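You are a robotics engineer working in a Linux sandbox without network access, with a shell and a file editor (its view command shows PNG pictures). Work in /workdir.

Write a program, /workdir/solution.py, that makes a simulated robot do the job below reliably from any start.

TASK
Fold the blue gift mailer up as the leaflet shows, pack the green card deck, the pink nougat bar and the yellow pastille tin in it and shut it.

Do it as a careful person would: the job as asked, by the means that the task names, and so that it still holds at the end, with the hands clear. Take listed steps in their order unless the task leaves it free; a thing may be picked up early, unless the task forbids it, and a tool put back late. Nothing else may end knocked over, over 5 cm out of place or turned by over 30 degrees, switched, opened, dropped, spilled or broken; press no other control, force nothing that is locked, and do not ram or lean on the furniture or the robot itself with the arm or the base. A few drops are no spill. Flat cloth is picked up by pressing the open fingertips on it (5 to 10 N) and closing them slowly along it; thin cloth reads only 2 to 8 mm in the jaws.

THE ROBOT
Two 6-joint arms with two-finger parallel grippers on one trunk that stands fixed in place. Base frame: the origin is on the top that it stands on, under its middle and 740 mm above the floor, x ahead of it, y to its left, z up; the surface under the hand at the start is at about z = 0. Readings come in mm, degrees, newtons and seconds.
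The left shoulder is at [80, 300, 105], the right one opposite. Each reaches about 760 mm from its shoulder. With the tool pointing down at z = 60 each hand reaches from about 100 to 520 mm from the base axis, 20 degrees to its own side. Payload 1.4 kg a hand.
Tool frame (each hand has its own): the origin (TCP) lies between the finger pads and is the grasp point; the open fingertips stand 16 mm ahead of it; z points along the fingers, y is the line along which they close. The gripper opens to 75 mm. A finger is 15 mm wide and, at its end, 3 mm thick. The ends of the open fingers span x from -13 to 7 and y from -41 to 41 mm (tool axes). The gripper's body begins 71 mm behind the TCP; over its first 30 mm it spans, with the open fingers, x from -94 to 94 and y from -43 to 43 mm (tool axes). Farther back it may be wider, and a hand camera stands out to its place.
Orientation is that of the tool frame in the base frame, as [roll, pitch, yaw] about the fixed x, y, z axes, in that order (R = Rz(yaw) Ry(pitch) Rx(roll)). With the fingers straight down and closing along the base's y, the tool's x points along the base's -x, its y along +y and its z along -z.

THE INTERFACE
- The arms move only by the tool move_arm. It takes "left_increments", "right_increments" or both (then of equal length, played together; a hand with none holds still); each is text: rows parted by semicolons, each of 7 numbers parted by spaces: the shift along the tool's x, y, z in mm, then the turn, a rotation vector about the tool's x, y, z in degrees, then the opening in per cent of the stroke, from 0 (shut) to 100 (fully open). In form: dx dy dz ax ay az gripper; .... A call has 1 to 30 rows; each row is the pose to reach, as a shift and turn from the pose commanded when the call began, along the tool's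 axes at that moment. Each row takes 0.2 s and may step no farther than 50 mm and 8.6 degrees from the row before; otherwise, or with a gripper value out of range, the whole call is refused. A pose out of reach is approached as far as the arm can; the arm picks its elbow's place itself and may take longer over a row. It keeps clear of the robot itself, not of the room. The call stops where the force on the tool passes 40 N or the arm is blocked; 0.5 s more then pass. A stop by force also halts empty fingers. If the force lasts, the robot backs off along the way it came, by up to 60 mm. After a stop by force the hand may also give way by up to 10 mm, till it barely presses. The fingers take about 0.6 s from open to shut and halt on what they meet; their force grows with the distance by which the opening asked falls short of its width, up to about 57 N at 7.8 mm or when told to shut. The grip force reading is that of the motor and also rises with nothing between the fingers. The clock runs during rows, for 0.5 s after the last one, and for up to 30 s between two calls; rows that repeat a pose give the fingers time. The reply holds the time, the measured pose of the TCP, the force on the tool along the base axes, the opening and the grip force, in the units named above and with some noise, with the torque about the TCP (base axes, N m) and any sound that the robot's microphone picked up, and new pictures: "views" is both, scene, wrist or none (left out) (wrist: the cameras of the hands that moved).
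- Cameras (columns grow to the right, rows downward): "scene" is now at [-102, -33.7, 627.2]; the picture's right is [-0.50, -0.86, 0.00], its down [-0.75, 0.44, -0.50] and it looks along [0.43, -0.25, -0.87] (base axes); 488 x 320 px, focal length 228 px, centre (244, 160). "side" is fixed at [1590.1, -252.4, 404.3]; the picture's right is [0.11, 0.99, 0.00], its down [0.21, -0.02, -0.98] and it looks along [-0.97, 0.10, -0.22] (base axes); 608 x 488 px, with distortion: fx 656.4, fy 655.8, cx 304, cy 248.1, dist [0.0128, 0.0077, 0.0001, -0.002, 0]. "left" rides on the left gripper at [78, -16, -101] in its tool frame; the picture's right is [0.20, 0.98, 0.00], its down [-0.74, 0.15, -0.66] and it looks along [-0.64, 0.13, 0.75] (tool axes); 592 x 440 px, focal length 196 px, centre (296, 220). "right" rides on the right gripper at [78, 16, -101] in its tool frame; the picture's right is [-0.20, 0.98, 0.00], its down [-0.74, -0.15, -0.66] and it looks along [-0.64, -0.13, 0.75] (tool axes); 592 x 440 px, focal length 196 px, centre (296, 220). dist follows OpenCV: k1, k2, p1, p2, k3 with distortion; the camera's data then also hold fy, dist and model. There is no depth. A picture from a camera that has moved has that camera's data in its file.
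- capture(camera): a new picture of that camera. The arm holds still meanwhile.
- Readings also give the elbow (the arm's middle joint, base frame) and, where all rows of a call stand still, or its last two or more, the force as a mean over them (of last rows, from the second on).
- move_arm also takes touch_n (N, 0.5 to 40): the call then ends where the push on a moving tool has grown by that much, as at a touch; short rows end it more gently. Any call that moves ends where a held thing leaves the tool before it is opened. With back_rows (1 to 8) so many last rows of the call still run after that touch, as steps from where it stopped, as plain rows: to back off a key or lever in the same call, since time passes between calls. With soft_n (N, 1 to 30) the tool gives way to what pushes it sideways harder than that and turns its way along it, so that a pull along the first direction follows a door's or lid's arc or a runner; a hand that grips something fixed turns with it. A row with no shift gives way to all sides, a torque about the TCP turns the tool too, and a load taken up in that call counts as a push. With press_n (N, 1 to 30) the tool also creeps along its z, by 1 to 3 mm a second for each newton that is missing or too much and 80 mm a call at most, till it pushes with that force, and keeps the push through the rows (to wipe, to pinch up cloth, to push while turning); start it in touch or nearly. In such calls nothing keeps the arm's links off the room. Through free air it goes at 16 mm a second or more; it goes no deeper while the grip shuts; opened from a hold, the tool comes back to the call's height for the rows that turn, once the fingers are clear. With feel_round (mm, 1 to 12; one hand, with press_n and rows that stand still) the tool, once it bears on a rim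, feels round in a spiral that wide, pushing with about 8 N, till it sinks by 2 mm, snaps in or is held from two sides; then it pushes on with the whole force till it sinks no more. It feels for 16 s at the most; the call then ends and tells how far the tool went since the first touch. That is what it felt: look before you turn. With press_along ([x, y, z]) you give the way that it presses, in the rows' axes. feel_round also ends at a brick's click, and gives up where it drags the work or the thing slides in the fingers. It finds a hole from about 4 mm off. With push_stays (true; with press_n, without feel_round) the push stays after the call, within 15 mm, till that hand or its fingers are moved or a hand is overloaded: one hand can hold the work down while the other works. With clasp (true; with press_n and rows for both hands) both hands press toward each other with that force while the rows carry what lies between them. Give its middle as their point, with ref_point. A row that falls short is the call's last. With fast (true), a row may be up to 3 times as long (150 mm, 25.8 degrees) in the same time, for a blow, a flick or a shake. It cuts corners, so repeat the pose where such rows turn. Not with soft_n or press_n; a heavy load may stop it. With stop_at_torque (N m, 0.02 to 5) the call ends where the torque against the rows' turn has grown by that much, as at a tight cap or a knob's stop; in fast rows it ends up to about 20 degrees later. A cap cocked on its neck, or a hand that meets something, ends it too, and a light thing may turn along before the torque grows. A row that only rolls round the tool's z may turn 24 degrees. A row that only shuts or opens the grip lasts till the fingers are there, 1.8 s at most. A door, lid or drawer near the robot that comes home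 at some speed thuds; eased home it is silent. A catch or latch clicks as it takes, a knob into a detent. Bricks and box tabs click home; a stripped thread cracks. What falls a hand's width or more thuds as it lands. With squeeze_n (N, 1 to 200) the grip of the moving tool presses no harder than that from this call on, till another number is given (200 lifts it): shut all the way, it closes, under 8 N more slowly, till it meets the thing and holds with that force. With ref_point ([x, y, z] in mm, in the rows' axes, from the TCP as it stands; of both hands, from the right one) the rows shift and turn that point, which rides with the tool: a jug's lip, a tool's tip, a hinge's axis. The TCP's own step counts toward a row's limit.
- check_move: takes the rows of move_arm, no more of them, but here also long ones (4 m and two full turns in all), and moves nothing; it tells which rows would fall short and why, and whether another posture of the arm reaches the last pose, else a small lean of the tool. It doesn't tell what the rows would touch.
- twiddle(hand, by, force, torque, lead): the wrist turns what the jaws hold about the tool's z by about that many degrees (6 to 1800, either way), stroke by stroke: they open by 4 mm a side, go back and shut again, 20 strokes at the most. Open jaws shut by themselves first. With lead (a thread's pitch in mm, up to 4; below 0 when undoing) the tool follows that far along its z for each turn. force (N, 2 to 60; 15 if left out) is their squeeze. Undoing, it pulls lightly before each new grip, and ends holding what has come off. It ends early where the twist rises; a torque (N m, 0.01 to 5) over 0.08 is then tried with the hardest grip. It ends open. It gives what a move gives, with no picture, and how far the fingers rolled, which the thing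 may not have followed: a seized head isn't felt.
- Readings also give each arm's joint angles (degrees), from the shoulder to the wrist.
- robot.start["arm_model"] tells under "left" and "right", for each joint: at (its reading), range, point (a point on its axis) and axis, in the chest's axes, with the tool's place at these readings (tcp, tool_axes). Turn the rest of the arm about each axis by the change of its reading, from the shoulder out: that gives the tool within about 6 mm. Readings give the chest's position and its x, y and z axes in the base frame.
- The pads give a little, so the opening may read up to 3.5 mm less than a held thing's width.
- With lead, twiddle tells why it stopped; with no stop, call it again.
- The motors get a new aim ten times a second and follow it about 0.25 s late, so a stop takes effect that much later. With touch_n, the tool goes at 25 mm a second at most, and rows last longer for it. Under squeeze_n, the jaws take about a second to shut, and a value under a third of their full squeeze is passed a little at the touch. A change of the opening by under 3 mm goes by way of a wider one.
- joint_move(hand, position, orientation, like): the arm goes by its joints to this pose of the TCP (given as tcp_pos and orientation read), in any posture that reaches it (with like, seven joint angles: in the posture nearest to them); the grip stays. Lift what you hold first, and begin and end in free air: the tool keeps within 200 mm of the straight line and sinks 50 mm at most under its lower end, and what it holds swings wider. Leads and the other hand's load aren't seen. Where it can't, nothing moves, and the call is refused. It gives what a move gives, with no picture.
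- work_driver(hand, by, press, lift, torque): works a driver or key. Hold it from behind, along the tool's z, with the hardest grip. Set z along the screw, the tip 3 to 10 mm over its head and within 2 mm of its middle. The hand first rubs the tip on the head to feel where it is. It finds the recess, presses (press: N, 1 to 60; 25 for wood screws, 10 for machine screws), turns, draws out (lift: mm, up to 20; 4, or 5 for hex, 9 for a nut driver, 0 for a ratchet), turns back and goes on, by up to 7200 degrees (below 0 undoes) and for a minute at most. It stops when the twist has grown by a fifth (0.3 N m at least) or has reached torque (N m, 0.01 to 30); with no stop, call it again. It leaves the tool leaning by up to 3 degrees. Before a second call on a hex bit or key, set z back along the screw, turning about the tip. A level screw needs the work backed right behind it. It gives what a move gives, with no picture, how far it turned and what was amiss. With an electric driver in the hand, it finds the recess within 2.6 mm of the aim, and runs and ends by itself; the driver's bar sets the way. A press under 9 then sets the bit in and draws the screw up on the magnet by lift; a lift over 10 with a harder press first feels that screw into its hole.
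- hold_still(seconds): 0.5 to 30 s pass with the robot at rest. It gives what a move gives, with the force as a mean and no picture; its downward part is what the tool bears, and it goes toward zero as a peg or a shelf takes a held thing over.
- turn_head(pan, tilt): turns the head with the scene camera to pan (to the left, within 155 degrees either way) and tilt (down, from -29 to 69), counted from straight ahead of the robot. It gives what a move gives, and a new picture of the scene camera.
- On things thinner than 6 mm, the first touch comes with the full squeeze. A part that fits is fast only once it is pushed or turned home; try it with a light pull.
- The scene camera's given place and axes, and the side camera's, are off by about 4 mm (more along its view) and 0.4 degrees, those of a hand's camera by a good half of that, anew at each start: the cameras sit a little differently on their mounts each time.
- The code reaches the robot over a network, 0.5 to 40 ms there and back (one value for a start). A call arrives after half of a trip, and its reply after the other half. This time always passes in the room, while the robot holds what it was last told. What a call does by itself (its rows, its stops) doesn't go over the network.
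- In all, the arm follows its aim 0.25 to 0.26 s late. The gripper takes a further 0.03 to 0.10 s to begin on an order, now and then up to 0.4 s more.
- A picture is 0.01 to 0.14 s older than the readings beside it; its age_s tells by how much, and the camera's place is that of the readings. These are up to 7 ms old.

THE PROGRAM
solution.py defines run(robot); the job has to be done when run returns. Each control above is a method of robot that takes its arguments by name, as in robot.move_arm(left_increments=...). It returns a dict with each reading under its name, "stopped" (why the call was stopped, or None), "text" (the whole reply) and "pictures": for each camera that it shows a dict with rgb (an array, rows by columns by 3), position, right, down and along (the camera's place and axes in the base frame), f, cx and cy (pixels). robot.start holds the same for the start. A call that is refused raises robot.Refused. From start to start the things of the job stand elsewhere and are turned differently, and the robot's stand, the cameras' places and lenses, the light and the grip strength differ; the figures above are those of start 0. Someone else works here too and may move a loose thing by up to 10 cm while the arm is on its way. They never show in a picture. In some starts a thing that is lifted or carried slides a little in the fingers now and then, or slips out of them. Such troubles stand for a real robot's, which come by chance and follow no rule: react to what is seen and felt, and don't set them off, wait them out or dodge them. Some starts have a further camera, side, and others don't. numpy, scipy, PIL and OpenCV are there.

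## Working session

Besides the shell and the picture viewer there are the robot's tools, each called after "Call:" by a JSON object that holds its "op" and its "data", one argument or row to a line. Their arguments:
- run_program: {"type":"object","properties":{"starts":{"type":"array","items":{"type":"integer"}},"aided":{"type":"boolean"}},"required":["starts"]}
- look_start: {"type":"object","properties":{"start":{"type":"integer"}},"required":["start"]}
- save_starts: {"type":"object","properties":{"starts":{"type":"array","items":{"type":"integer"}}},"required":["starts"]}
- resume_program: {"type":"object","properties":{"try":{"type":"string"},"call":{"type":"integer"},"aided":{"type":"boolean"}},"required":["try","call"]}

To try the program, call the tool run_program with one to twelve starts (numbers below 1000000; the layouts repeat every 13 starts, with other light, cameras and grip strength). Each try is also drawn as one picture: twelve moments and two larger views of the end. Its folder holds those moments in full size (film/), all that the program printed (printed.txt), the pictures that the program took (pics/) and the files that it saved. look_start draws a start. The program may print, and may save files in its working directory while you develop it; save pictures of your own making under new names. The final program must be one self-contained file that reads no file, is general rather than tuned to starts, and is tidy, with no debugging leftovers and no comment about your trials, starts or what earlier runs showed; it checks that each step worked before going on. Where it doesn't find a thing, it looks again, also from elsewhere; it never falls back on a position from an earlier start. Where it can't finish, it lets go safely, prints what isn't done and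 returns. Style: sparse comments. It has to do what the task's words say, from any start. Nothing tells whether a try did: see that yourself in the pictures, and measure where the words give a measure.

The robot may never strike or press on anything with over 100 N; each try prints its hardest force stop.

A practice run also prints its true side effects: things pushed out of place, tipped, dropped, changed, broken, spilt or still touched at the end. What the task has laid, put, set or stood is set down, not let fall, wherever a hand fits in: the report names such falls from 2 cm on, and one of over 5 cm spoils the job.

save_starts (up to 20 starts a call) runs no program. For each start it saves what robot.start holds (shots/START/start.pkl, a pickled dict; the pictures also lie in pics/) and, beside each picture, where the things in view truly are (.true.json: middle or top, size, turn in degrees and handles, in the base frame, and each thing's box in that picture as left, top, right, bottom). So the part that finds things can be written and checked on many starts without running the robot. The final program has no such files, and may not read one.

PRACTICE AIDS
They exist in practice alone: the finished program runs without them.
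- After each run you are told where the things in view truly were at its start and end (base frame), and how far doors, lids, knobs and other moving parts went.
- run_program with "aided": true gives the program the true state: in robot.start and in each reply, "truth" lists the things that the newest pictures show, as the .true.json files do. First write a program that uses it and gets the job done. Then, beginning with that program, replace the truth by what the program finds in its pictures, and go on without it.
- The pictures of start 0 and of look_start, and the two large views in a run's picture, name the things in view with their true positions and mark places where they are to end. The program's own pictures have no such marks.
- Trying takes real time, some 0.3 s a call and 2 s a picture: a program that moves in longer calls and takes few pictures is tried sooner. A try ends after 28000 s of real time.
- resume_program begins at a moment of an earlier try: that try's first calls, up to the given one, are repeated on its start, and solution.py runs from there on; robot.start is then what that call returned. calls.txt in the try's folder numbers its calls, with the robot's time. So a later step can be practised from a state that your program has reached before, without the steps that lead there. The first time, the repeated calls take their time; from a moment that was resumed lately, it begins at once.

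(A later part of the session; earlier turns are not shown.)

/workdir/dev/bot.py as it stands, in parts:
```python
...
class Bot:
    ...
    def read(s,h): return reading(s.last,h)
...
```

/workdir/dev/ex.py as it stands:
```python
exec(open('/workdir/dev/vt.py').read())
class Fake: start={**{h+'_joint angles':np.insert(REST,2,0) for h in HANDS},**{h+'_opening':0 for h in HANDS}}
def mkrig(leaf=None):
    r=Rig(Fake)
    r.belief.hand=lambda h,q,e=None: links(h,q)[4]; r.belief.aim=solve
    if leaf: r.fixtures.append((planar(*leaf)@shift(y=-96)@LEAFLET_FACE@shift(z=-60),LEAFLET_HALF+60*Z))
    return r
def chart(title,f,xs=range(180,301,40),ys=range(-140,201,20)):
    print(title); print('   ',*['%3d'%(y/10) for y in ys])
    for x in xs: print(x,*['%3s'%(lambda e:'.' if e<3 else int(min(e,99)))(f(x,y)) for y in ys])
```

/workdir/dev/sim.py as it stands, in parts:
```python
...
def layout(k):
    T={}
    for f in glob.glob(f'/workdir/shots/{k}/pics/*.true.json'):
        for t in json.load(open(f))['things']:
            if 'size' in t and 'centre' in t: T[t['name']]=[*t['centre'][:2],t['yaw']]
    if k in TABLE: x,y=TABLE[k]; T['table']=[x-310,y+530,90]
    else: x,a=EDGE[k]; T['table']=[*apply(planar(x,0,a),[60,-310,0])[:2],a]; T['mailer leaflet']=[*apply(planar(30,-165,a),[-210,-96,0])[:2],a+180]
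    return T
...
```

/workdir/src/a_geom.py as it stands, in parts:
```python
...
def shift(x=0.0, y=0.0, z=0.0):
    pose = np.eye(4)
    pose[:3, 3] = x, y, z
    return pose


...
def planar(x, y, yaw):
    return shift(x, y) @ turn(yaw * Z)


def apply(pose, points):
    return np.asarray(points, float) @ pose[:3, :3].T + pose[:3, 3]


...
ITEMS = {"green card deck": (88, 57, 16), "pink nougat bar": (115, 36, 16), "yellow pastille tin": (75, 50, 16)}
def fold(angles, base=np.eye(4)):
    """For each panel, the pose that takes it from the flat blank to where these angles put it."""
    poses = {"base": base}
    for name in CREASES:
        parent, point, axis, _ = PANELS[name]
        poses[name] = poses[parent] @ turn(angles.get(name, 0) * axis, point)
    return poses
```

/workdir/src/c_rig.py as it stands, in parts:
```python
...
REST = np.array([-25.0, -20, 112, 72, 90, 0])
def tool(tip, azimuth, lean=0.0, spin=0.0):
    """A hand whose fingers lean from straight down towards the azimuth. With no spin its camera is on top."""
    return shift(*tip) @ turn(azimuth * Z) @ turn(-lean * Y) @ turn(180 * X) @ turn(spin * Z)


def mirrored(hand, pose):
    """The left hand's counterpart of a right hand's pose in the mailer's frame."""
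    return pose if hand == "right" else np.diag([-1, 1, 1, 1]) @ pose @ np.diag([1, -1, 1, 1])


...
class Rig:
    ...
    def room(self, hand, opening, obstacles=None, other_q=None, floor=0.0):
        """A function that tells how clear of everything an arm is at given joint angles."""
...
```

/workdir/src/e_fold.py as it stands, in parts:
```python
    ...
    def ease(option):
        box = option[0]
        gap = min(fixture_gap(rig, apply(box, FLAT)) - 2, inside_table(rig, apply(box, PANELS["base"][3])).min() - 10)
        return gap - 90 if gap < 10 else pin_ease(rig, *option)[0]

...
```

```bash
cd /workdir && cat dev/sim.py; ls runs pics start0/pics
```

```text
"""Local stand-in for the robot API: my own rough MuJoCo model, for catching geometry and logic errors."""
import sys,json,glob,pickle,time,mujoco
exec(open('/workdir/src/a_geom.py').read())
from scipy.spatial import ConvexHull
np.set_printoptions(precision=1,suppress=True,linewidth=200)
fmt=lambda v:' '.join('%.6g'%x for x in np.ravel(v))
def faces(V):
    H=ConvexHull(V); out=[]
    for e in np.unique(H.equations.round(4),axis=0):
        P=V[abs(V@e[:3]+e[3])<.15]; c=P.mean(0); a=P[0]-c; b=np.cross(e[:3],a)
        if len(P)>2: out.append((P[np.argsort(np.arctan2((P-c)@b,(P-c)@a))],e[:3]))
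    return out
TABLE={1:(540,-520),2:(535,-570),3:(535,-590),4:(490,-440),6:(545,-600),9:(540,-580),10:(535,-490),11:(535,-400)}
EDGE={0:(420,-50),5:(440,-42),7:(430,-47),8:(440,-42),12:(400,-47)}
def layout(k):
    T={}
    for f in glob.glob(f'/workdir/shots/{k}/pics/*.true.json'):
        for t in json.load(open(f))['things']:
            if 'size' in t and 'centre' in t: T[t['name']]=[*t['centre'][:2],t['yaw']]
    if k in TABLE: x,y=TABLE[k]; T['table']=[x-310,y+530,90]
    else: x,a=EDGE[k]; T['table']=[*apply(planar(x,0,a),[60,-310,0])[:2],a]; T['mailer leaflet']=[*apply(planar(30,-165,a),[-210,-96,0])[:2],a+180]
    return T
class Sim:
    Refused=type('Refused',(Exception,),{})
    def __init__(s,seed,err=1.,mu=1.2,mut=.5,soft=.07,keep=.57,jit=0):
        s.rng=r=np.random.default_rng(seed); s.L=L=layout(seed%13); st=pickle.load(open(f'/workdir/shots/{seed%13}/start.pkl','rb')); s.G=[]; meshes=[]; s.soft=soft; s.keep=keep
        for n in list(ITEMS)+['blue gift mailer']: L[n]=L[n]+jit*r.uniform(-1,1,3)*([12,12,180] if n in ITEMS else [6,6,2])
        def geom(body,V,col,kind,name,mass=.05,mu=mut,edge=None):
            i=len(s.G); s.G.append((body,faces(V),col,edge,name)); meshes.append(f'<mesh name="m{i}" vertex="{fmt(V/1000)}"/>')
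            ct,ca={'L':(1,2|4|8),'R':(2,1|4|8),'card':(4,15),'room':(8,7),'none':(0,0)}[kind]
            return f'<geom name="{name}#{i}" type="mesh" mesh="m{i}" mass="{mass}" contype="{ct}" conaffinity="{ca}" friction="{mu} .003 .0001" condim="{4 if mu>1 else 3}"/>'
        W=geom('world',apply(planar(*L['table']),cuboid((-530,530),(-310,310),(-30,0))),(165,163,156),'none','tablev')
        W+=f'<geom name="table#" type="box" size=".53 .31 .015" pos="{fmt([L["table"][0]/1000,L["table"][1]/1000,-.015])}" euler="0 0 {np.radians(L["table"][2])}" contype="8" conaffinity="7" friction="{mut}"/>'
        W+=geom('world',apply(planar(*L['mailer leaflet']),[(x,y,z) for x in(-210,210) for y,z in((-96,0),(96,0),(96,240),(78.4,249))]),(170,162,148),'room','leaflet')
        for x,y in itertools.product((-134,0,134),(48,138,222)): W+=geom('world',apply(planar(*L['mailer leaflet'])@shift(y=-96)@turn(55*X),cuboid((x-40,x+40),(y-28,y+28),(0,1))),(70,90,125),'none','ink')
        W+=geom('world',np.array([p+[14*cos(a),14*sin(a),4] for p in(20*X,np.array([-175,0,580])) for a in range(0,360,45)]),(95,103,125),'room','mast')
        s.E={}; act=''
        for h in HANDS:
            g=SIGN[h]; k=h[0].upper(); s.E[h]=E=dict(dq=r.normal(0,[.6,.8,.8,1.8,1.5,1.5])*err,cam=shift(*r.normal(0,1.4,3)*err)@turn(r.normal(0,.15,3)*err))
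            Z0=np.array([0,0,0,0,90,0.]); C=links(h,Z0); A=arm_shapes(h,Z0); loc=lambda i,j:apply(inv(C[j]),A[i])*[.85,.85,1]; dark=(62,62,62)
            H=hand_shapes(h,0); fing=''
            for j,d in enumerate((1,-1)):
                fing+=f'<body name="{h}f{j}" gravcomp="1"><joint name="{h}f{j}" type="slide" axis="0 {d} 0" range="-.001 .0385" damping="60" armature="1"/>'+geom(f'{h}f{j}',H[2*j][:12],dark,k,k+'fin',.02,mu)+geom(f'{h}f{j}',H[2*j][8:],dark,k,k+'fin',.02,mu)+geom(f'{h}f{j}',H[2*j+1],dark,k,k+'heel',.02,mu)+'</body>'
            hand=f'<body name="{h}tip" gravcomp="1" pos="{fmt(WRIST_TO_TIP/1000)}">'+''.join(geom(h+'tip',V,dark,k,k+n,m,mu) for V,n,m in zip(H[4:],('hous','cyl','cam','stalk'),(.25,.4,.05,.01)))+fing+'</body>'
            spec=[(shoulder(h)+r.normal(0,[8,4,4])*err,g*Z,''),([20,0,0],Y,geom(h+'1',loc(0,0),(225,220,215),k,k+'upper',1)),([0,0,UPPER],Y,geom(h+'2',loc(1,1),dark,k,k+'elbow',.4)+geom(h+'2',loc(2,1),(225,220,215),k,k+'fore',.6)),(FORE,Y,geom(h+'3',loc(3,2),dark,k,k+'j5',.4)),([0,0,WRIST],g*X,''),([0,0,0],g*Z,hand)]
            W+=geom('world',A[4],dark,'none','foot')
            for i,(p,a,ge) in enumerate(spec):
                W+=f'<body name="{h}{i}" gravcomp="1" pos="{fmt(np.array(p)/1000)}" euler="{fmt(r.normal(0,.002,3)*err)}"><joint name="{h}{i}" axis="{fmt(a)}" armature=".03" frictionloss="{[.5,.5,.5,.08,.04,.04][i]}"/>'+(ge or '<inertial pos="0 0 0" mass=".1" diaginertia="1e-4 1e-4 1e-4"/>')
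                kp=[300,400,440,60,18,15][i]; act+=f'<position joint="{h}{i}" kp="{kp}" kv="{kp*.08}"/>'
            W+='</body>'*6; act+=f'<position joint="{h}f0" kp="29000" forcerange="-114 114"/>'
        def panel(n):
            V=PANELS[n][3]; area=cv2.contourArea(V[:,:2].astype(np.float32))
            x=geom(n,np.vstack([V-[0,0,1.5],V+[0,0,1.5]]),(52,92,145),'card',n,area*4.5e-7,edge=(140,125,105))
            if 'inner' in n:
                for y in(-29,29): x+=geom(n,cuboid(np.array([243,246])*SIGN[n.split()[0]],(y-10,y+10),(0,3)),(230,230,230),'none','tab',1e-6)
            for c in CREASES:
                if PANELS[c][0]==n: x+=f'<body name="{c}"><joint name="{c}" pos="{fmt(PANELS[c][1]/1000)}" axis="{fmt(PANELS[c][2])}" range="-1.6 2.46" damping=".004" armature="4e-5"/>'+panel(c)+'</body>'
            return x
        free=lambda n,p,g:f'<body name="{n}" pos="{p[0]/1000} {p[1]/1000} 0" euler="0 0 {np.radians(p[2])}"><freejoint name="{n}"/>{g}</body>'
        W+=free('base',L['blue gift mailer'],panel('base'))
        for (n,z),col,m in zip(ITEMS.items(),((25,100,60),(215,135,155),(215,175,50)),(.09,.07,.05)):
            W+=free(n,L[n],geom(n,cuboid((-.5,.5),(-.5,.5),(0,1))*z,col,'card',n.split()[-1],m)+geom(n,cuboid((-.4,.4),(-.3,.3),(.9,1.02))*z,(225,222,210),'none','label',1e-5))
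        ex=''.join(f'<exclude body1="{h} outer" body2="{h} inner"/>' for h in HANDS); eq=''.join(f'<joint joint1="{h}f0" joint2="{h}f1" solref=".004 1"/>' for h in HANDS)
        s.m=m=mujoco.MjModel.from_xml_string(f'<mujoco><compiler angle="radian" boundinertia="1e-9"/><option timestep=".002" integrator="implicitfast" cone="elliptic" impratio="10" noslip_iterations="2"><flag multiccd="enable"/></option><default><geom solref=".005 1" solimp=".98 .999 .0005"/></default><asset>{"".join(meshes)}</asset><worldbody>{W}</worldbody><contact>{ex}</contact><equality>{eq}</equality><actuator>{act}</actuator></mujoco>')
        s.d=d=mujoco.MjData(m); s.names=[m.geom(i).name.split('#')[0] for i in range(m.ngeom)]
        s.qi={h:[m.joint(f'{h}{i}').qposadr[0] for i in range(6)] for h in HANDS}; s.cj=[m.joint(c).id for c in CREASES]; s.cq=m.jnt_qposadr[s.cj]; s.cd=m.jnt_dofadr[s.cj]
        s.wid=np.array([np.ptp(PANELS[c][3]@abs(PANELS[c][2])) for c in CREASES])/100; s.rest=np.zeros(16); s.peak=np.zeros(16); s.lock={h:False for h in HANDS}
        s.cmd={};s.q={};s.g={};s.qf={};s.gf={}
        for h in HANDS:
            T=shift(*st[h+'_tcp_pos']); T[:3,:3]=Rotation.from_euler('xyz',st[h+'_orientation'],degrees=True).as_matrix(); s.cmd[h]=T; s.q[h]=solve(h,T@inv(TIP_TO_TCP))[0]; s.qf[h]=s.q[h].copy(); s.g[h]=s.gf[h]=75.
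            d.qpos[s.qi[h]]=s.rad(h,s.q[h]); d.joint(h+'f0').qpos=d.joint(h+'f1').qpos=.0375
        s.head=list(st['head pan, tilt']); s.f=st['pictures']['scene']['f']; s.herr=shift(*r.normal(0,[2,2,4])*err)@turn(r.normal(0,.25,3)*err)
        s.F={h:np.zeros(3) for h in HANDS}; s.hits={}; s.sound=[]; s.calls=0; s.npic=0; s.frames=[]; s.film=None; s.worst=0
        mujoco.mj_forward(m,d); s.run(.3); s.start=s.reply(['scene','left','right'])
    def rad(s,h,q): return np.radians(q-[0,0,0,0,90,0]+s.E[h]['dq'])
    def readq(s,h): return np.degrees(s.d.qpos[s.qi[h]])+[0,0,0,0,90,0]-s.E[h]['dq']
    def body(s,n):
        b=s.d.body(n); T=shift(*b.xpos*1000); T[:3,:3]=b.xmat.reshape(3,3); return T
    def angles(s): return dict(zip(CREASES,np.degrees(s.d.qpos[s.cq])))
    def tick(s):
        m,d=s.m,s.d; th=d.qpos[s.cq]; s.peak=np.maximum(s.peak,abs(th)); y=.1
        k=np.where(s.peak<y,.5,np.maximum(s.soft,.5*y/np.maximum(y,y+(s.peak-y)*.6)))
        lo=np.sign(th)*np.maximum(abs(th)-y,0)*.49; s.rest=np.where(th>0,np.maximum(s.rest,lo-(s.rest<0)*.5),np.minimum(s.rest,lo+(s.rest>0)*.5))
        s.rest+=np.where((s.peak>y)&(s.keep*th>s.rest),s.keep*th-s.rest,0)*.02/4
        m.jnt_stiffness[s.cj]=k*s.wid; m.qpos_spring[s.cq]=s.rest; m.dof_frictionloss[s.cd]=.002*s.wid
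        for h in HANDS:
            b=d.body(h+' inner'); Ti=s.body(h+' inner'); B=s.body('base'); p=apply(inv(B)@Ti,[SIGN[h]*243.5,0,1.5])
            if not s.lock[h] and abs(abs(p[0])-86.4)<2.5 and p[2]<6.5: s.lock[h]=True; s.sound.append('a click')
            if s.lock[h]:
                for c in('outer','top','inner'): i=CREASES.index(f'{h} {c}'); m.jnt_stiffness[s.cj[i]]=3; m.qpos_spring[s.cq[i]]=np.pi/2
        for i,h in enumerate(HANDS):
            s.qf[h]+=(s.q[h]-s.qf[h])*.2; s.gf[h]+=np.clip(s.g[h]-s.gf[h],-2.5,2.5)
            d.ctrl[7*i:7*i+6]=s.rad(h,s.qf[h]); d.ctrl[7*i+6]=(s.gf[h]-(6 if s.gf[h]<.1 else 0))/2000
        mujoco.mj_step(m,d,10)
        f=np.zeros(6); F={'L':np.zeros(3),'R':np.zeros(3)}; tot={}
        for i,(a,b) in enumerate(d.contact.geom):
            a,b=s.names[a],s.names[b]
            if a[0] in 'LR' or b[0] in 'LR' or 'leaflet' in(a,b) or 'mast' in(a,b):
                mujoco.mj_contactForce(m,d,i,f); w=d.contact.frame[i].reshape(3,3).T@f[:3]; key='-'.join(sorted((a,b))); tot[key]=tot.get(key,0)+w*(1 if a<b else -1)
                if a[0] in F: F[a[0]]-=w
                if b[0] in F: F[b[0]]+=w
        for k,w in tot.items(): s.hits[k]=max(s.hits.get(k,0),norm(w))
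        for h in HANDS: s.F[h]+=(F[h[0].upper()]-s.F[h])*.4
        if s.film and d.time>=s.film[0]: s.film[0]+=s.film[1]; s.frames.append((d.time,d.qpos.copy()))
    def run(s,t,to=None,limit=None):
        a={h:s.q[h].copy() for h in to or {}}; n=max(1,round(t/.02))
        for i in range(n):
            for h in a: s.q[h]=a[h]+(to[h]-a[h])*(i+1)/n
            s.tick()
            for h in limit or {}:
                if norm(s.F[h])>40 or norm(s.F[h]-limit[h][0])>limit[h][1]: s.worst=max(s.worst,norm(s.F[h])); return h
    def camera(s,c):
        if c=='scene':
            pan,tilt=s.head; T=shift(-160,0,660)@turn(pan*Z)@shift(67,0,-33)@turn(tilt*Y); T[:3,:3]=T[:3,:3]@np.array([-Y,-Z,X]).T; return T,T@s.herr,s.f,488,320
        g=SIGN[c]; M=shift(77,16*g,-117); M[:3,:3]=Rotation.from_matrix(np.array([[-.2*g,.98,0],[-.74,-.15*g,-.66],[-.64,-.13*g,.75]]).T).as_matrix()
        return links(c,s.readq(c))[4]@M,s.body(c+'tip')@M@s.E[c]['cam'],195.9,592,440
    def draw(s,T,f,w,h,skip='',k=2):
        f,w,h=f*k,w*k,h*k; im=np.full((h,w,3),(130,95,60),np.uint8); zb=np.zeros((h,w),np.float32); V=inv(T); light=V[:3,:3]@np.array([.3,.4,.87])
        U=((np.arange(w)-w/2+.5)/f).astype(np.float32); Vv=((np.arange(h)-h/2+.5)/f).astype(np.float32)
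        for body,F,col,edge,name in s.G:
            if name in skip: continue
            M=V@s.body(body); R,t=M[:3,:3],M[:3,3]
            for P,n0 in F:
                n=R@n0; dd=n@(R@P[0]+t)
                if dd>-1e-3: continue
                P=P@R.T+t; z=P[:,2]-8
                if z.max()<0: continue
                if z.min()<0:
                    o=[]
                    for i in range(len(P)):
                        if z[i-1]*z[i]<0: o.append(P[i-1]+(P[i]-P[i-1])*z[i-1]/(z[i-1]-z[i]))
                        if z[i]>=0: o.append(P[i])
                    P=np.array(o)
                u=P[:,:2]/P[:,2:]*f+[w/2-.5,h/2-.5]; x0,y0=np.maximum(np.ceil(u.min(0)),0).astype(int); x1,y1=np.minimum(u.max(0)+1,[w,h]).astype(int)
                if x1<=x0 or y1<=y0: continue
                a=u; b=np.roll(u,-1,0); ys=np.arange(y0,y1)[:,None]; tt=(ys-a[:,1])/(b[:,1]-a[:,1]+1e-9); xs=a[:,0]+tt*(b[:,0]-a[:,0]); ok=(tt>=0)&(tt<=1); xx=np.arange(x0,x1)
                mk=(xx>=np.where(ok,xs,1e9).min(1)[:,None])&(xx<=np.where(ok,xs,-1e9).max(1)[:,None])
                q=(n/dd).astype(np.float32); iz=q[0]*U[x0:x1]+(q[1]*Vv[y0:y1]+q[2])[:,None]; Zs=zb[y0:y1,x0:x1]; mk&=iz>Zs; Zs[mk]=iz[mk]
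                im[y0:y1,x0:x1][mk]=np.array(edge if edge and abs(n0[2])<.5 else col)*(.72+.3*n@light)
        return cv2.resize(im,None,fx=1/k,fy=1/k,interpolation=cv2.INTER_AREA)
    def picture(s,c):
        T,Tt,f,w,h=s.camera(c); k=c[0].upper(); s.npic+=1
        im=cv2.GaussianBlur(s.draw(Tt,f,w,h,(k+'cam',k+'stalk')),(0,0),.5)+s.rng.normal(0,2,(h,w,3))
        return dict(rgb=im.clip(0,255).astype(np.uint8),position=T[:3,3],right=T[:3,0],down=T[:3,1],along=T[:3,2],f=f,cx=w/2,cy=h/2)
    def truth(s):
        o=[dict(name='blue gift mailer '+c,now=a) for c,a in s.angles().items()]
        for n in['base',*ITEMS]:
            T=s.body(n); o.append(dict(name='blue gift mailer' if n=='base' else n,centre=apply(T,[0,0,1.5 if n=='base' else 8]).round(1).tolist(),yaw=round(float(heading(T[:,0])),1),tilt=round(np.degrees(np.arccos(min(1,T[2,2]))))))
        return o
    def reply(s,cams=(),stopped=None,**more):
        o=dict(stopped=stopped,clock=s.d.time,pictures={c:s.picture(c) for c in cams},truth=s.truth(),**more); s.calls+=1
        for h in HANDS:
            q=s.readq(h); T=links(h,q)[4]@TIP_TO_TCP
            o.update({h+'_tcp_pos':T[:3,3].round(1).tolist(),h+'_orientation':Rotation.from_matrix(T[:3,:3]).as_euler('xyz',degrees=True).round(1).tolist(),h+'_joint angles':np.insert(q,2,0).round(1).tolist(),
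              h+'_contact_force':(s.F[h]+s.rng.normal(0,1.2,3)).round(1).tolist(),h+'_opening':max(0,round(float(s.d.joint(h+'f0').qpos[0]+s.d.joint(h+'f1').qpos[0])*1000,1))})
        if s.sound: o['sound']=', '.join(s.sound)
        o['text']=o.get('sound',''); s.sound=[]; return o
    def move_arm(s,views=None,touch_n=None,squeeze_n=None,press_n=None,**k):
        rows={h:np.array([r.split() for r in k.pop(h+'_increments').split(';')],float) for h in HANDS if h+'_increments' in k}; assert not k,k
        n={len(r) for r in rows.values()}; assert len(n)==1 and max(n)<=30; n=max(n); c0=dict(s.cmd); more={}; stop=None; lim={h:(s.F[h].copy(),touch_n or 99) for h in rows}
        for h,r in rows.items():
            P=[np.eye(4)]+[shift(*x[:3])@turn(x[3:6]) for x in r]
            for a,b in zip(P,P[1:]):
                if norm((b-a)[:3,3])>50 or norm(turn_of(inv(a)@b))>8.6: raise s.Refused('row too long')
            if r[:,6].min()<0 or r[:,6].max()>100: raise s.Refused('grip')
            if squeeze_n: s.m.actuator_forcerange[7*HANDS.index(h)+6]=[-2*min(57,squeeze_n),114]
        for i in range(n):
            to={}; t=.2
            for h,r in rows.items():
                if press_n: c0[h]=shift(*s.cmd[h][:3,2]*.2*(press_n+2+s.F[h]@s.cmd[h][:3,2]))@c0[h]
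                T=c0[h]@shift(*r[i,:3])@turn(r[i,3:6]); q,mg=solve(h,T@inv(TIP_TO_TCP))
                if mg<0 or body_gap(h,q)<-6: more[h+' hand out of reach, approached as far as the arm can']=f'row {i+1} q {q} gap {body_gap(h,q):.0f}'; continue
                dist=norm((T-s.cmd[h])[:3,3]); t=max(t,abs(q-s.q[h]).max()/100,dist/25 if touch_n else 0)
                if abs(T-s.cmd[h]).max()<1e-3: t=max(t,abs(r[i,6]*.75-s.g[h])/110)
                s.cmd[h]=T; to[h]=q; s.g[h]=r[i,6]*.75
            stop=s.run(t,to,lim)
            if stop or more: break
        if stop:
            for h in rows: s.q[h]=s.readq(h); s.cmd[h]=links(h,s.q[h])[4]@TIP_TO_TCP
        s.run(.5)
        return s.reply({'both':['scene',*rows],'scene':['scene'],'wrist':list(rows)}.get(views,[]),stop and f'stopped in row {i+1} ({stop} hand): force',**more)
    def joint_move(s,hand,position,orientation,like=None):
        T=shift(*position); T[:3,:3]=Rotation.from_euler('xyz',orientation,degrees=True).as_matrix(); q,mg=solve(hand,T@inv(TIP_TO_TCP))
        if mg<0: raise s.Refused('no posture')
        s.cmd[hand]=T; s.run(.4+abs(q-s.q[hand]).max()/50,{hand:q}); s.run(.5); return s.reply()
    def capture(s,camera): return s.reply([camera])
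    def hold_still(s,seconds): s.run(seconds); return s.reply()
    def turn_head(s,pan,tilt): s.head=[pan,tilt]; s.run(1); return s.reply(['scene'])
    def view(s,eye,at,f=420,w=400,h=300):
        z=np.array(at,float)-eye; z/=norm(z); x=np.cross(z,Z); x/=norm(x); T=shift(*eye); T[:3,:3]=np.array([x,np.cross(z,x),z]).T
        return s.draw(T,f,w,h,('mast','Lupper','Rupper','Lelbow','Relbow','Lfore','Rfore'),1)
if __name__=='__main__':
    o=[]
    for k in(3,12):
        s=Sim(k); t=time.time(); s.run(5); print(time.time()-t); t=time.time(); s.picture('left'); print(time.time()-t,s.truth()[-4:],s.hits)
        st=pickle.load(open(f'/workdir/shots/{k}/start.pkl','rb')); print(st['pictures']['scene']['position'],s.start['pictures']['scene']['position'])
        o.append(np.hstack([s.start['pictures']['scene']['rgb'],st['pictures']['scene']['rgb'],cv2.resize(s.start['pictures']['right']['rgb'],(430,320))]))
    cv2.imwrite('/workdir/tmp/a.png',np.vstack(o)[...,::-1])
pics:

runs:
002_start3
003_start3
004_start3
005_start3
006_start3
007_start3
008_start3
009_start3
010_start3
011_start3
012_start11
012_start12
012_start4
013_start11
013_start12
013_start3
013_start5
013_start6
014_start12
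014_start3
015_start12
015_start3
016_start3
017_start12
018_start12
018_start3
019_start3
020_start3
021_start3
022_start3

start0/pics:
000_left.json
000_left.png
000_right.json
000_right.png
000_scene.json
000_scene.png
000_side.json
000_side.png
```

View /workdir/start0/pics/000_scene.png

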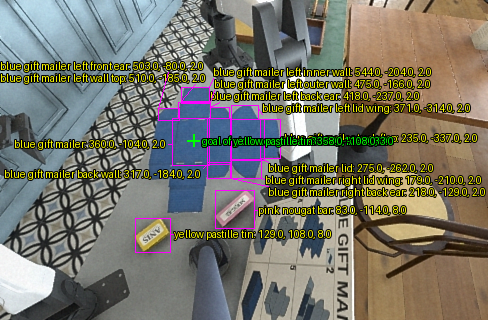

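```bash
cd /workdir && cat dev/vt.py && cat > tmp/q.py <<'EOF'
exec(open('/workdir/dev/ex.py').read())
import sys; sys.path.insert(0,'dev'); import sim
for k in range(13):
    L=sim.layout(k); lf=L['mailer leaflet']; print(k,np.array(L['blue gift mailer']),'leaf',*apply(planar(*lf),[(-210,-96,0),(210,-96,0)])[:,:2].round(),*[np.array(L[n][:2]).round() for n in ITEMS])
r=mkrig()
def on_lid(a,y,b,g,o): return fold({'back':a})['lid']@tool((80,y,0),180+b,90-g,-90)@shift(0,o/2,14)
print(on_lid(0,235,0,30,30))
cl=r.room('left',20,r.fixtures,REST,floor=-8)
for yaw in(-90,-110):
  for a,y,g,z,bs in((0,235,30,12,(-40,-20,0,20)),(25,230,15,0,(-30,-15,0,15)),(40,210,0,0,(-20,-10,0,10)),(50,210,0,0,(-10,0,10,20)),(50,210,0,0,(25,))):
    chart(f'{yaw} a{a} {bs}',lambda x,Y_:max(r.ease('left',[shift(z=z)@planar(x,Y_,yaw)@mirrored('left',on_lid(a,y,b,g,20))],cl) for b in bs),xs=(190,240),ys=range(-140,241,20))
EOF
python tmp/q.py
```

```text
import pickle,sys,time,glob,json
for f in sorted(glob.glob('/workdir/src/*.py')): exec(compile(open(f).read(),f,'exec'))
np.set_printoptions(precision=1,suppress=True,linewidth=220)
def views(r): return [View(n,p,{h:np.delete(r[h+'_joint angles'],2) for h in HANDS},{h:r[h+'_opening'] for h in HANDS}) for n,p in r['pictures'].items() if n!='side']
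def overlay(B,v,k=1):
    im=v.rgb[...,::-1].astype(np.uint8).copy(); im[cv2.morphologyEx(v.hidden,cv2.MORPH_GRADIENT,np.ones((2,2)))>0]=(0,255,255)
    im=cv2.resize(im,None,fx=k,fy=k); px,n,*_=B.contour(v)
    if len(px):
        for p,f in zip(px,B.edge_offsets(v,px,n,np.full(len(px),2.5))[1]): cv2.circle(im,tuple(np.round((p+.5)*k-.5).astype(int)),1,(0,255,0) if f else (0,0,255),-1)
    return im if v.name=='scene' else im[::-1,::-1].copy()
def mont(ims,cols,out='/workdir/tmp/a.png',k=1):
    H=max(i.shape[0] for i in ims);W=max(i.shape[1] for i in ims); ims=[cv2.copyMakeBorder(i,0,H-i.shape[0],0,W-i.shape[1],0) for i in ims]
    while len(ims)%cols: ims.append(ims[0]*0)
    cv2.imwrite(out,cv2.resize(np.vstack([np.hstack(ims[i:i+cols]) for i in range(0,len(ims),cols)]),None,fx=k,fy=k,interpolation=cv2.INTER_AREA))
0 [ 360. -104.  152.] leaf [  30. -165.] [-240.  157.] [ 375. -514.] [  83. -114.] [129. 108.]
1 [ 204.  161. -116.] leaf [338. -65.] [ 346. -485.] [165. 418.] [ 259. -103.] [ 199. -248.]
2 [ 138.  109. -103.] leaf [ 338. -110.] [ 338. -530.] [327. 320.] [ 215. -153.] [ 241. -318.]
3 [ 184.   52. -112.] leaf [ 347. -126.] [ 318. -545.] [422. 190.] [ 229. -412.] [ 254. -214.]
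4 [137. 129. -70.] leaf [290.   4.] [ 298. -416.] [243. 428.] [  67. -133.] [ 231. -175.]
5 [ 385. -266.  123.] leaf [  30. -165.] [-282.  116.] [ 439. -570.] [ 117. -105.] [157.  43.]
6 [138.  33. -98.] leaf [ 338. -160.] [ 338. -580.] [321. 248.] [ 253. -231.] [ 183. -369.]
7 [ 397. -223.  145.] leaf [  30. -165.] [-256.  142.] [ 390. -536.] [107. -98.] [108.  66.]
8 [ 405. -198.  119.] leaf [  30. -165.] [-282.  116.] [ 295. -547.] [ 98. -78.] [191. 125.]
9 [ 160.   92. -107.] leaf [ 346. -139.] [ 346. -559.] [360. 268.] [ 252. -257.] [ 203. -416.]
10 [131. 122. -79.] leaf [329. -50.] [ 343. -470.] [292. 404.] [ 246. -290.] [  66. -162.]
11 [185. 198. -91.] leaf [336.  41.] [ 328. -379.] [435. 529.] [271. -62.] [ 122. -116.]
12 [ 407. -212.  111.] leaf [  30. -165.] [-256.  142.] [ 445. -538.] [  96. -104.] [235.  76.]
[[ -0.   -0.5  -0.9  60.4]
 [ -1.    0.    0.  235. ]
 [ -0.    0.9  -0.5   6. ]
 [  0.    0.    0.    1. ]]
-90 a0 (-40, -20, 0, 20)
    -14 -12 -10  -8  -6  -4  -2   0   2   4   6   8  10  12  14  16  18  20  22  24
190  10  10  10  10  10  10  10  10  10  10  10  10  10  10  10  10  10  10  10  10
240  10  10  10  10  10  10  10  10  10  10  10  10  10  10  10  10  10  10  10  10
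-90 a25 (-30, -15, 0, 15)
    -14 -12 -10  -8  -6  -4  -2   0   2   4   6   8  10  12  14  16  18  20  22  24
190  67  66  61  57  52  47  46  47  47  42  36  29  23  23  25  23  16  13   4   .
240  65  61  57  52  48  46  47  47  47  42  36  30  27  27  27  27  22  16  11   6
-90 a40 (-20, -10, 0, 10)
    -14 -12 -10  -8  -6  -4  -2   0   2   4   6   8  10  12  14  16  18  20  22  24
190  46  43  41  39  33  26  20  13   8   8   .   .   .   .   .   .   .   .   .   .
240  47  44  39  33  28  22  17  11   9   .   .   .   .   .   .   .   .   .   .   .
-90 a50 (-10, 0, 10, 20)
    -14 -12 -10  -8  -6  -4  -2   0   2   4   6   8  10  12  14  16  18  20  22  24
190  51  49  48  42  36  29  26  26  27  12   .   .   .   .   .   .   .   .   .   .
240  52  47  42  36  30  27  26  26  11  12   .   .   .   .   .   .   .   .   .   .
-90 a50 (25,)
    -14 -12 -10  -8  -6  -4  -2   0   2   4   6   8  10  12  14  16  18  20  22  24
190  45  42  39  37  35  34  33  34  17   .   .   .   .   .   .   .   .   .   .   .
240  41  39  37  35  34  33  29  13   .   .   .   .   .   .   .   .   .   .   .   .
-110 a0 (-40, -20, 0, 20)
    -14 -12 -10  -8  -6  -4  -2   0   2   4   6   8  10  12  14  16  18  20  22  24
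190  10  10  10  10  10  10  10  10  10  10  10  10  10  10  10  10  10  10  10  10
240  10  10  10  10  10  10  10  10  10  10  10  10  10  10  10  10  10  10  10  10
-110 a25 (-30, -15, 0, 15)
    -14 -12 -10  -8  -6  -4  -2   0   2   4   6   8  10  12  14  16  18  20  22  24
190  46  46  47  47  47  45  40  35  31  27  27  27  27  24  18  12   5   .   .   .
240  47  47  47  47  44  40  36  32  28  27  27  27  27  24  18  13   7   .   .   .
-110 a40 (-20, -10, 0, 10)
    -14 -12 -10  -8  -6  -4  -2   0   2   4   6   8  10  12  14  16  18  20  22  24
190  24  20  16  12   8   .   .   .   .   .   .   .   .   .   .   .   .   .   .   .
240  33  25  16   6   .   .   .   .   .   .   .   .   .   .   .   .   .   .   .   .
-110 a50 (-10, 0, 10, 20)
    -14 -12 -10  -8  -6  -4  -2   0   2   4   6   8  10  12  14  16  18  20  22  24
190  26  21  17  13  11  11   .   .   .   .   .   .   .   .   .   .   .   .   .   .
240  21  15  11  10   .   .   .   .   .   .   .   .   .   .   .   .   .   .   .   .
-110 a50 (25,)
    -14 -12 -10  -8  -6  -4  -2   0   2   4   6   8  10  12  14  16  18  20  22  24
190   .   .   .   .   .   .   .   .   .   .   .   .   .   .   .   .   .   .   .   .
240   .   .   .   .   .   .   .   .   .   .   .   .   .   .   .   .   .   .   .   .
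```

```bash
cd /workdir && cat > tmp/q.py <<'EOF'
exec(open('/workdir/dev/ex.py').read())
r=mkrig()
def on_lid(a,y,b,g,d=0): return fold({'back':a})['lid']@tool((66,y,1.5),180+b,90-g,-90+d)
cl=r.room('left',30,r.fixtures,REST,floor=-8)
for yaw in(-75,-90,-110):
  for a,y in((45,230),(65,225),(90,215)):
    for g,d in((0,0),(15,0),(30,0),(30,20),(30,-20))[:1 if a==90 else 5]:
        o=[]
        for Y_ in range(40,241,40):
            e,b=max((r.ease('left',[planar(210,Y_,yaw)@mirrored('left',on_lid(a,y,b,g,d))],cl),b) for b in range(-30,91,10)); o.append('%4d@%-3d'%(e,b))
        print(yaw,a,'%2d %3d'%(g,d),*o)
EOF
python tmp/q.py
```

```text
-75 45  0   0   24@20     5@10   -36@20   -56@30   -70@30   -85@30 
-75 45 15   0   60@30    45@20    33@20    17@10   -11@0    -37@10 
-75 45 30   0   88@30    75@20    68@20    55@20    50@10    37@0  
-75 45 30  20   88@30    73@20    67@20    55@20    50@10    37@0  
-75 45 30 -20   89@30    76@20    69@20    56@20    50@10    37@0  
-75 65  0   0   50@30    30@20    -8@30   -26@50   -37@60   -43@80 
-75 65 15   0   78@30    68@30    45@20    16@20    -4@50   -14@70 
-75 65 30   0   89@40    79@30    79@30    59@20    42@20    18@40 
-75 65 30  20   88@40    77@40    69@30    58@30    42@20    18@40 
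-75 65 30 -20   90@30    91@30    80@30    61@20    41@20    17@50 
-75 90  0   0   69@40    61@30    30@40    13@60     2@70    -2@80 
-90 45  0   0    1@10   -49@20   -67@20   -81@20   -93@20  -107@20 
-90 45 15   0   45@20    31@10    24@10     4@-10  -37@10   -57@10 
-90 45 30   0   74@20    69@20    58@20    51@10    37@0     25@-10
-90 45 30  20   73@20    68@20    57@20    50@10    37@0     25@-10
-90 45 30 -20   75@20    70@20    59@20    51@10    37@0     25@-10
-90 65  0   0   28@20   -10@30   -30@40   -42@50   -48@80   -48@90 
-90 65 15   0   67@30    46@30    28@20    -1@30   -15@60   -17@90 
-90 65 30   0   98@30    87@30    68@30    55@20    26@10    13@90 
-90 65 30  20   95@30    85@30    67@30    54@20    28@10    13@90 
-90 65 30 -20  100@30    88@30    69@30    55@20    25@10    13@90 
-90 90  0   0   63@30    37@40    17@50     6@70     0@80    -2@90 
-110 45  0   0  -98@60  -102@70  -105@80  -107@90  -109@90  -110@90 
-110 45 15   0   27@10    17@0     -2@-10  -54@0    -72@10   -74@90 
-110 45 30   0   57@-30   52@-30   44@10    37@0     25@-10    1@-30
-110 45 30  20   55@10    52@10    42@10    37@0     25@-10    1@-30
-110 45 30 -20   57@-20   53@10    46@10    37@0     25@-10    1@-30
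-110 65  0   0  -47@30   -58@30   -65@40   -63@90   -55@90   -51@90 
-110 65 15   0   39@20    17@10   -14@30   -23@90   -20@90   -18@90 
-110 65 30   0   76@30    60@30    52@20    26@10    13@90    14@90 
-110 65 30  20   74@30    58@30    50@20    26@10    12@90    13@90 
-110 65 30 -20   79@30    62@30    53@20    25@10    14@90     7@90 
-110 90  0   0   22@40    10@60     3@70     0@90     0@90    -1@90 
```

```bash
cd /workdir && cat > tmp/q.py <<'EOF'
exec(open('/workdir/dev/ex.py').read())
r=mkrig()
def on_lid(a,y,b): return fold({'back':a})['lid']@tool((62,y,1.5),180+b,90,-90)
cl=r.room('left',3,r.fixtures,REST,floor=0)
for yaw in(-60,-75,-90):
  for x in(200,220,240):
        o=[]
        for Y_ in range(-40,101,20):
            e,b=max((r.ease('left',[planar(x,Y_,yaw)@mirrored('left',on_lid(a,205,b)) for a in(80,90,115,136)],cl),b) for b in range(15,56,5)); o.append('%4d@%-3d'%(e,b))
        print(yaw,x,*o)
EOF
python tmp/q.py
```

```text
-60 200  -34@35   -31@40    -7@15    18@15     7@40    23@55    22@55     1@55 
-60 220   -7@30    -4@40     9@15    25@20    29@45    35@55    22@55    -6@55 
-60 240   19@30    21@35    28@40    38@35    39@50    35@55    22@55    -5@55 
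-75 200    9@20    24@25    31@30    27@50    21@55    -6@55   -10@35   -10@35 
-75 220   24@25    34@35    40@40    41@55    21@55    -1@55   -10@20   -27@20 
-75 240   44@35    51@45    55@50    41@55    21@55     1@55   -15@35   -14@25 
-90 200   39@40    40@45    27@55     7@55    -7@25    -4@30   -12@35   -16@20 
-90 220   50@50    45@50    29@40    12@40     2@45     1@45     0@45    -1@40 
-90 240   49@50    45@50    37@50    26@45    14@50    12@50     8@50     7@50 
```

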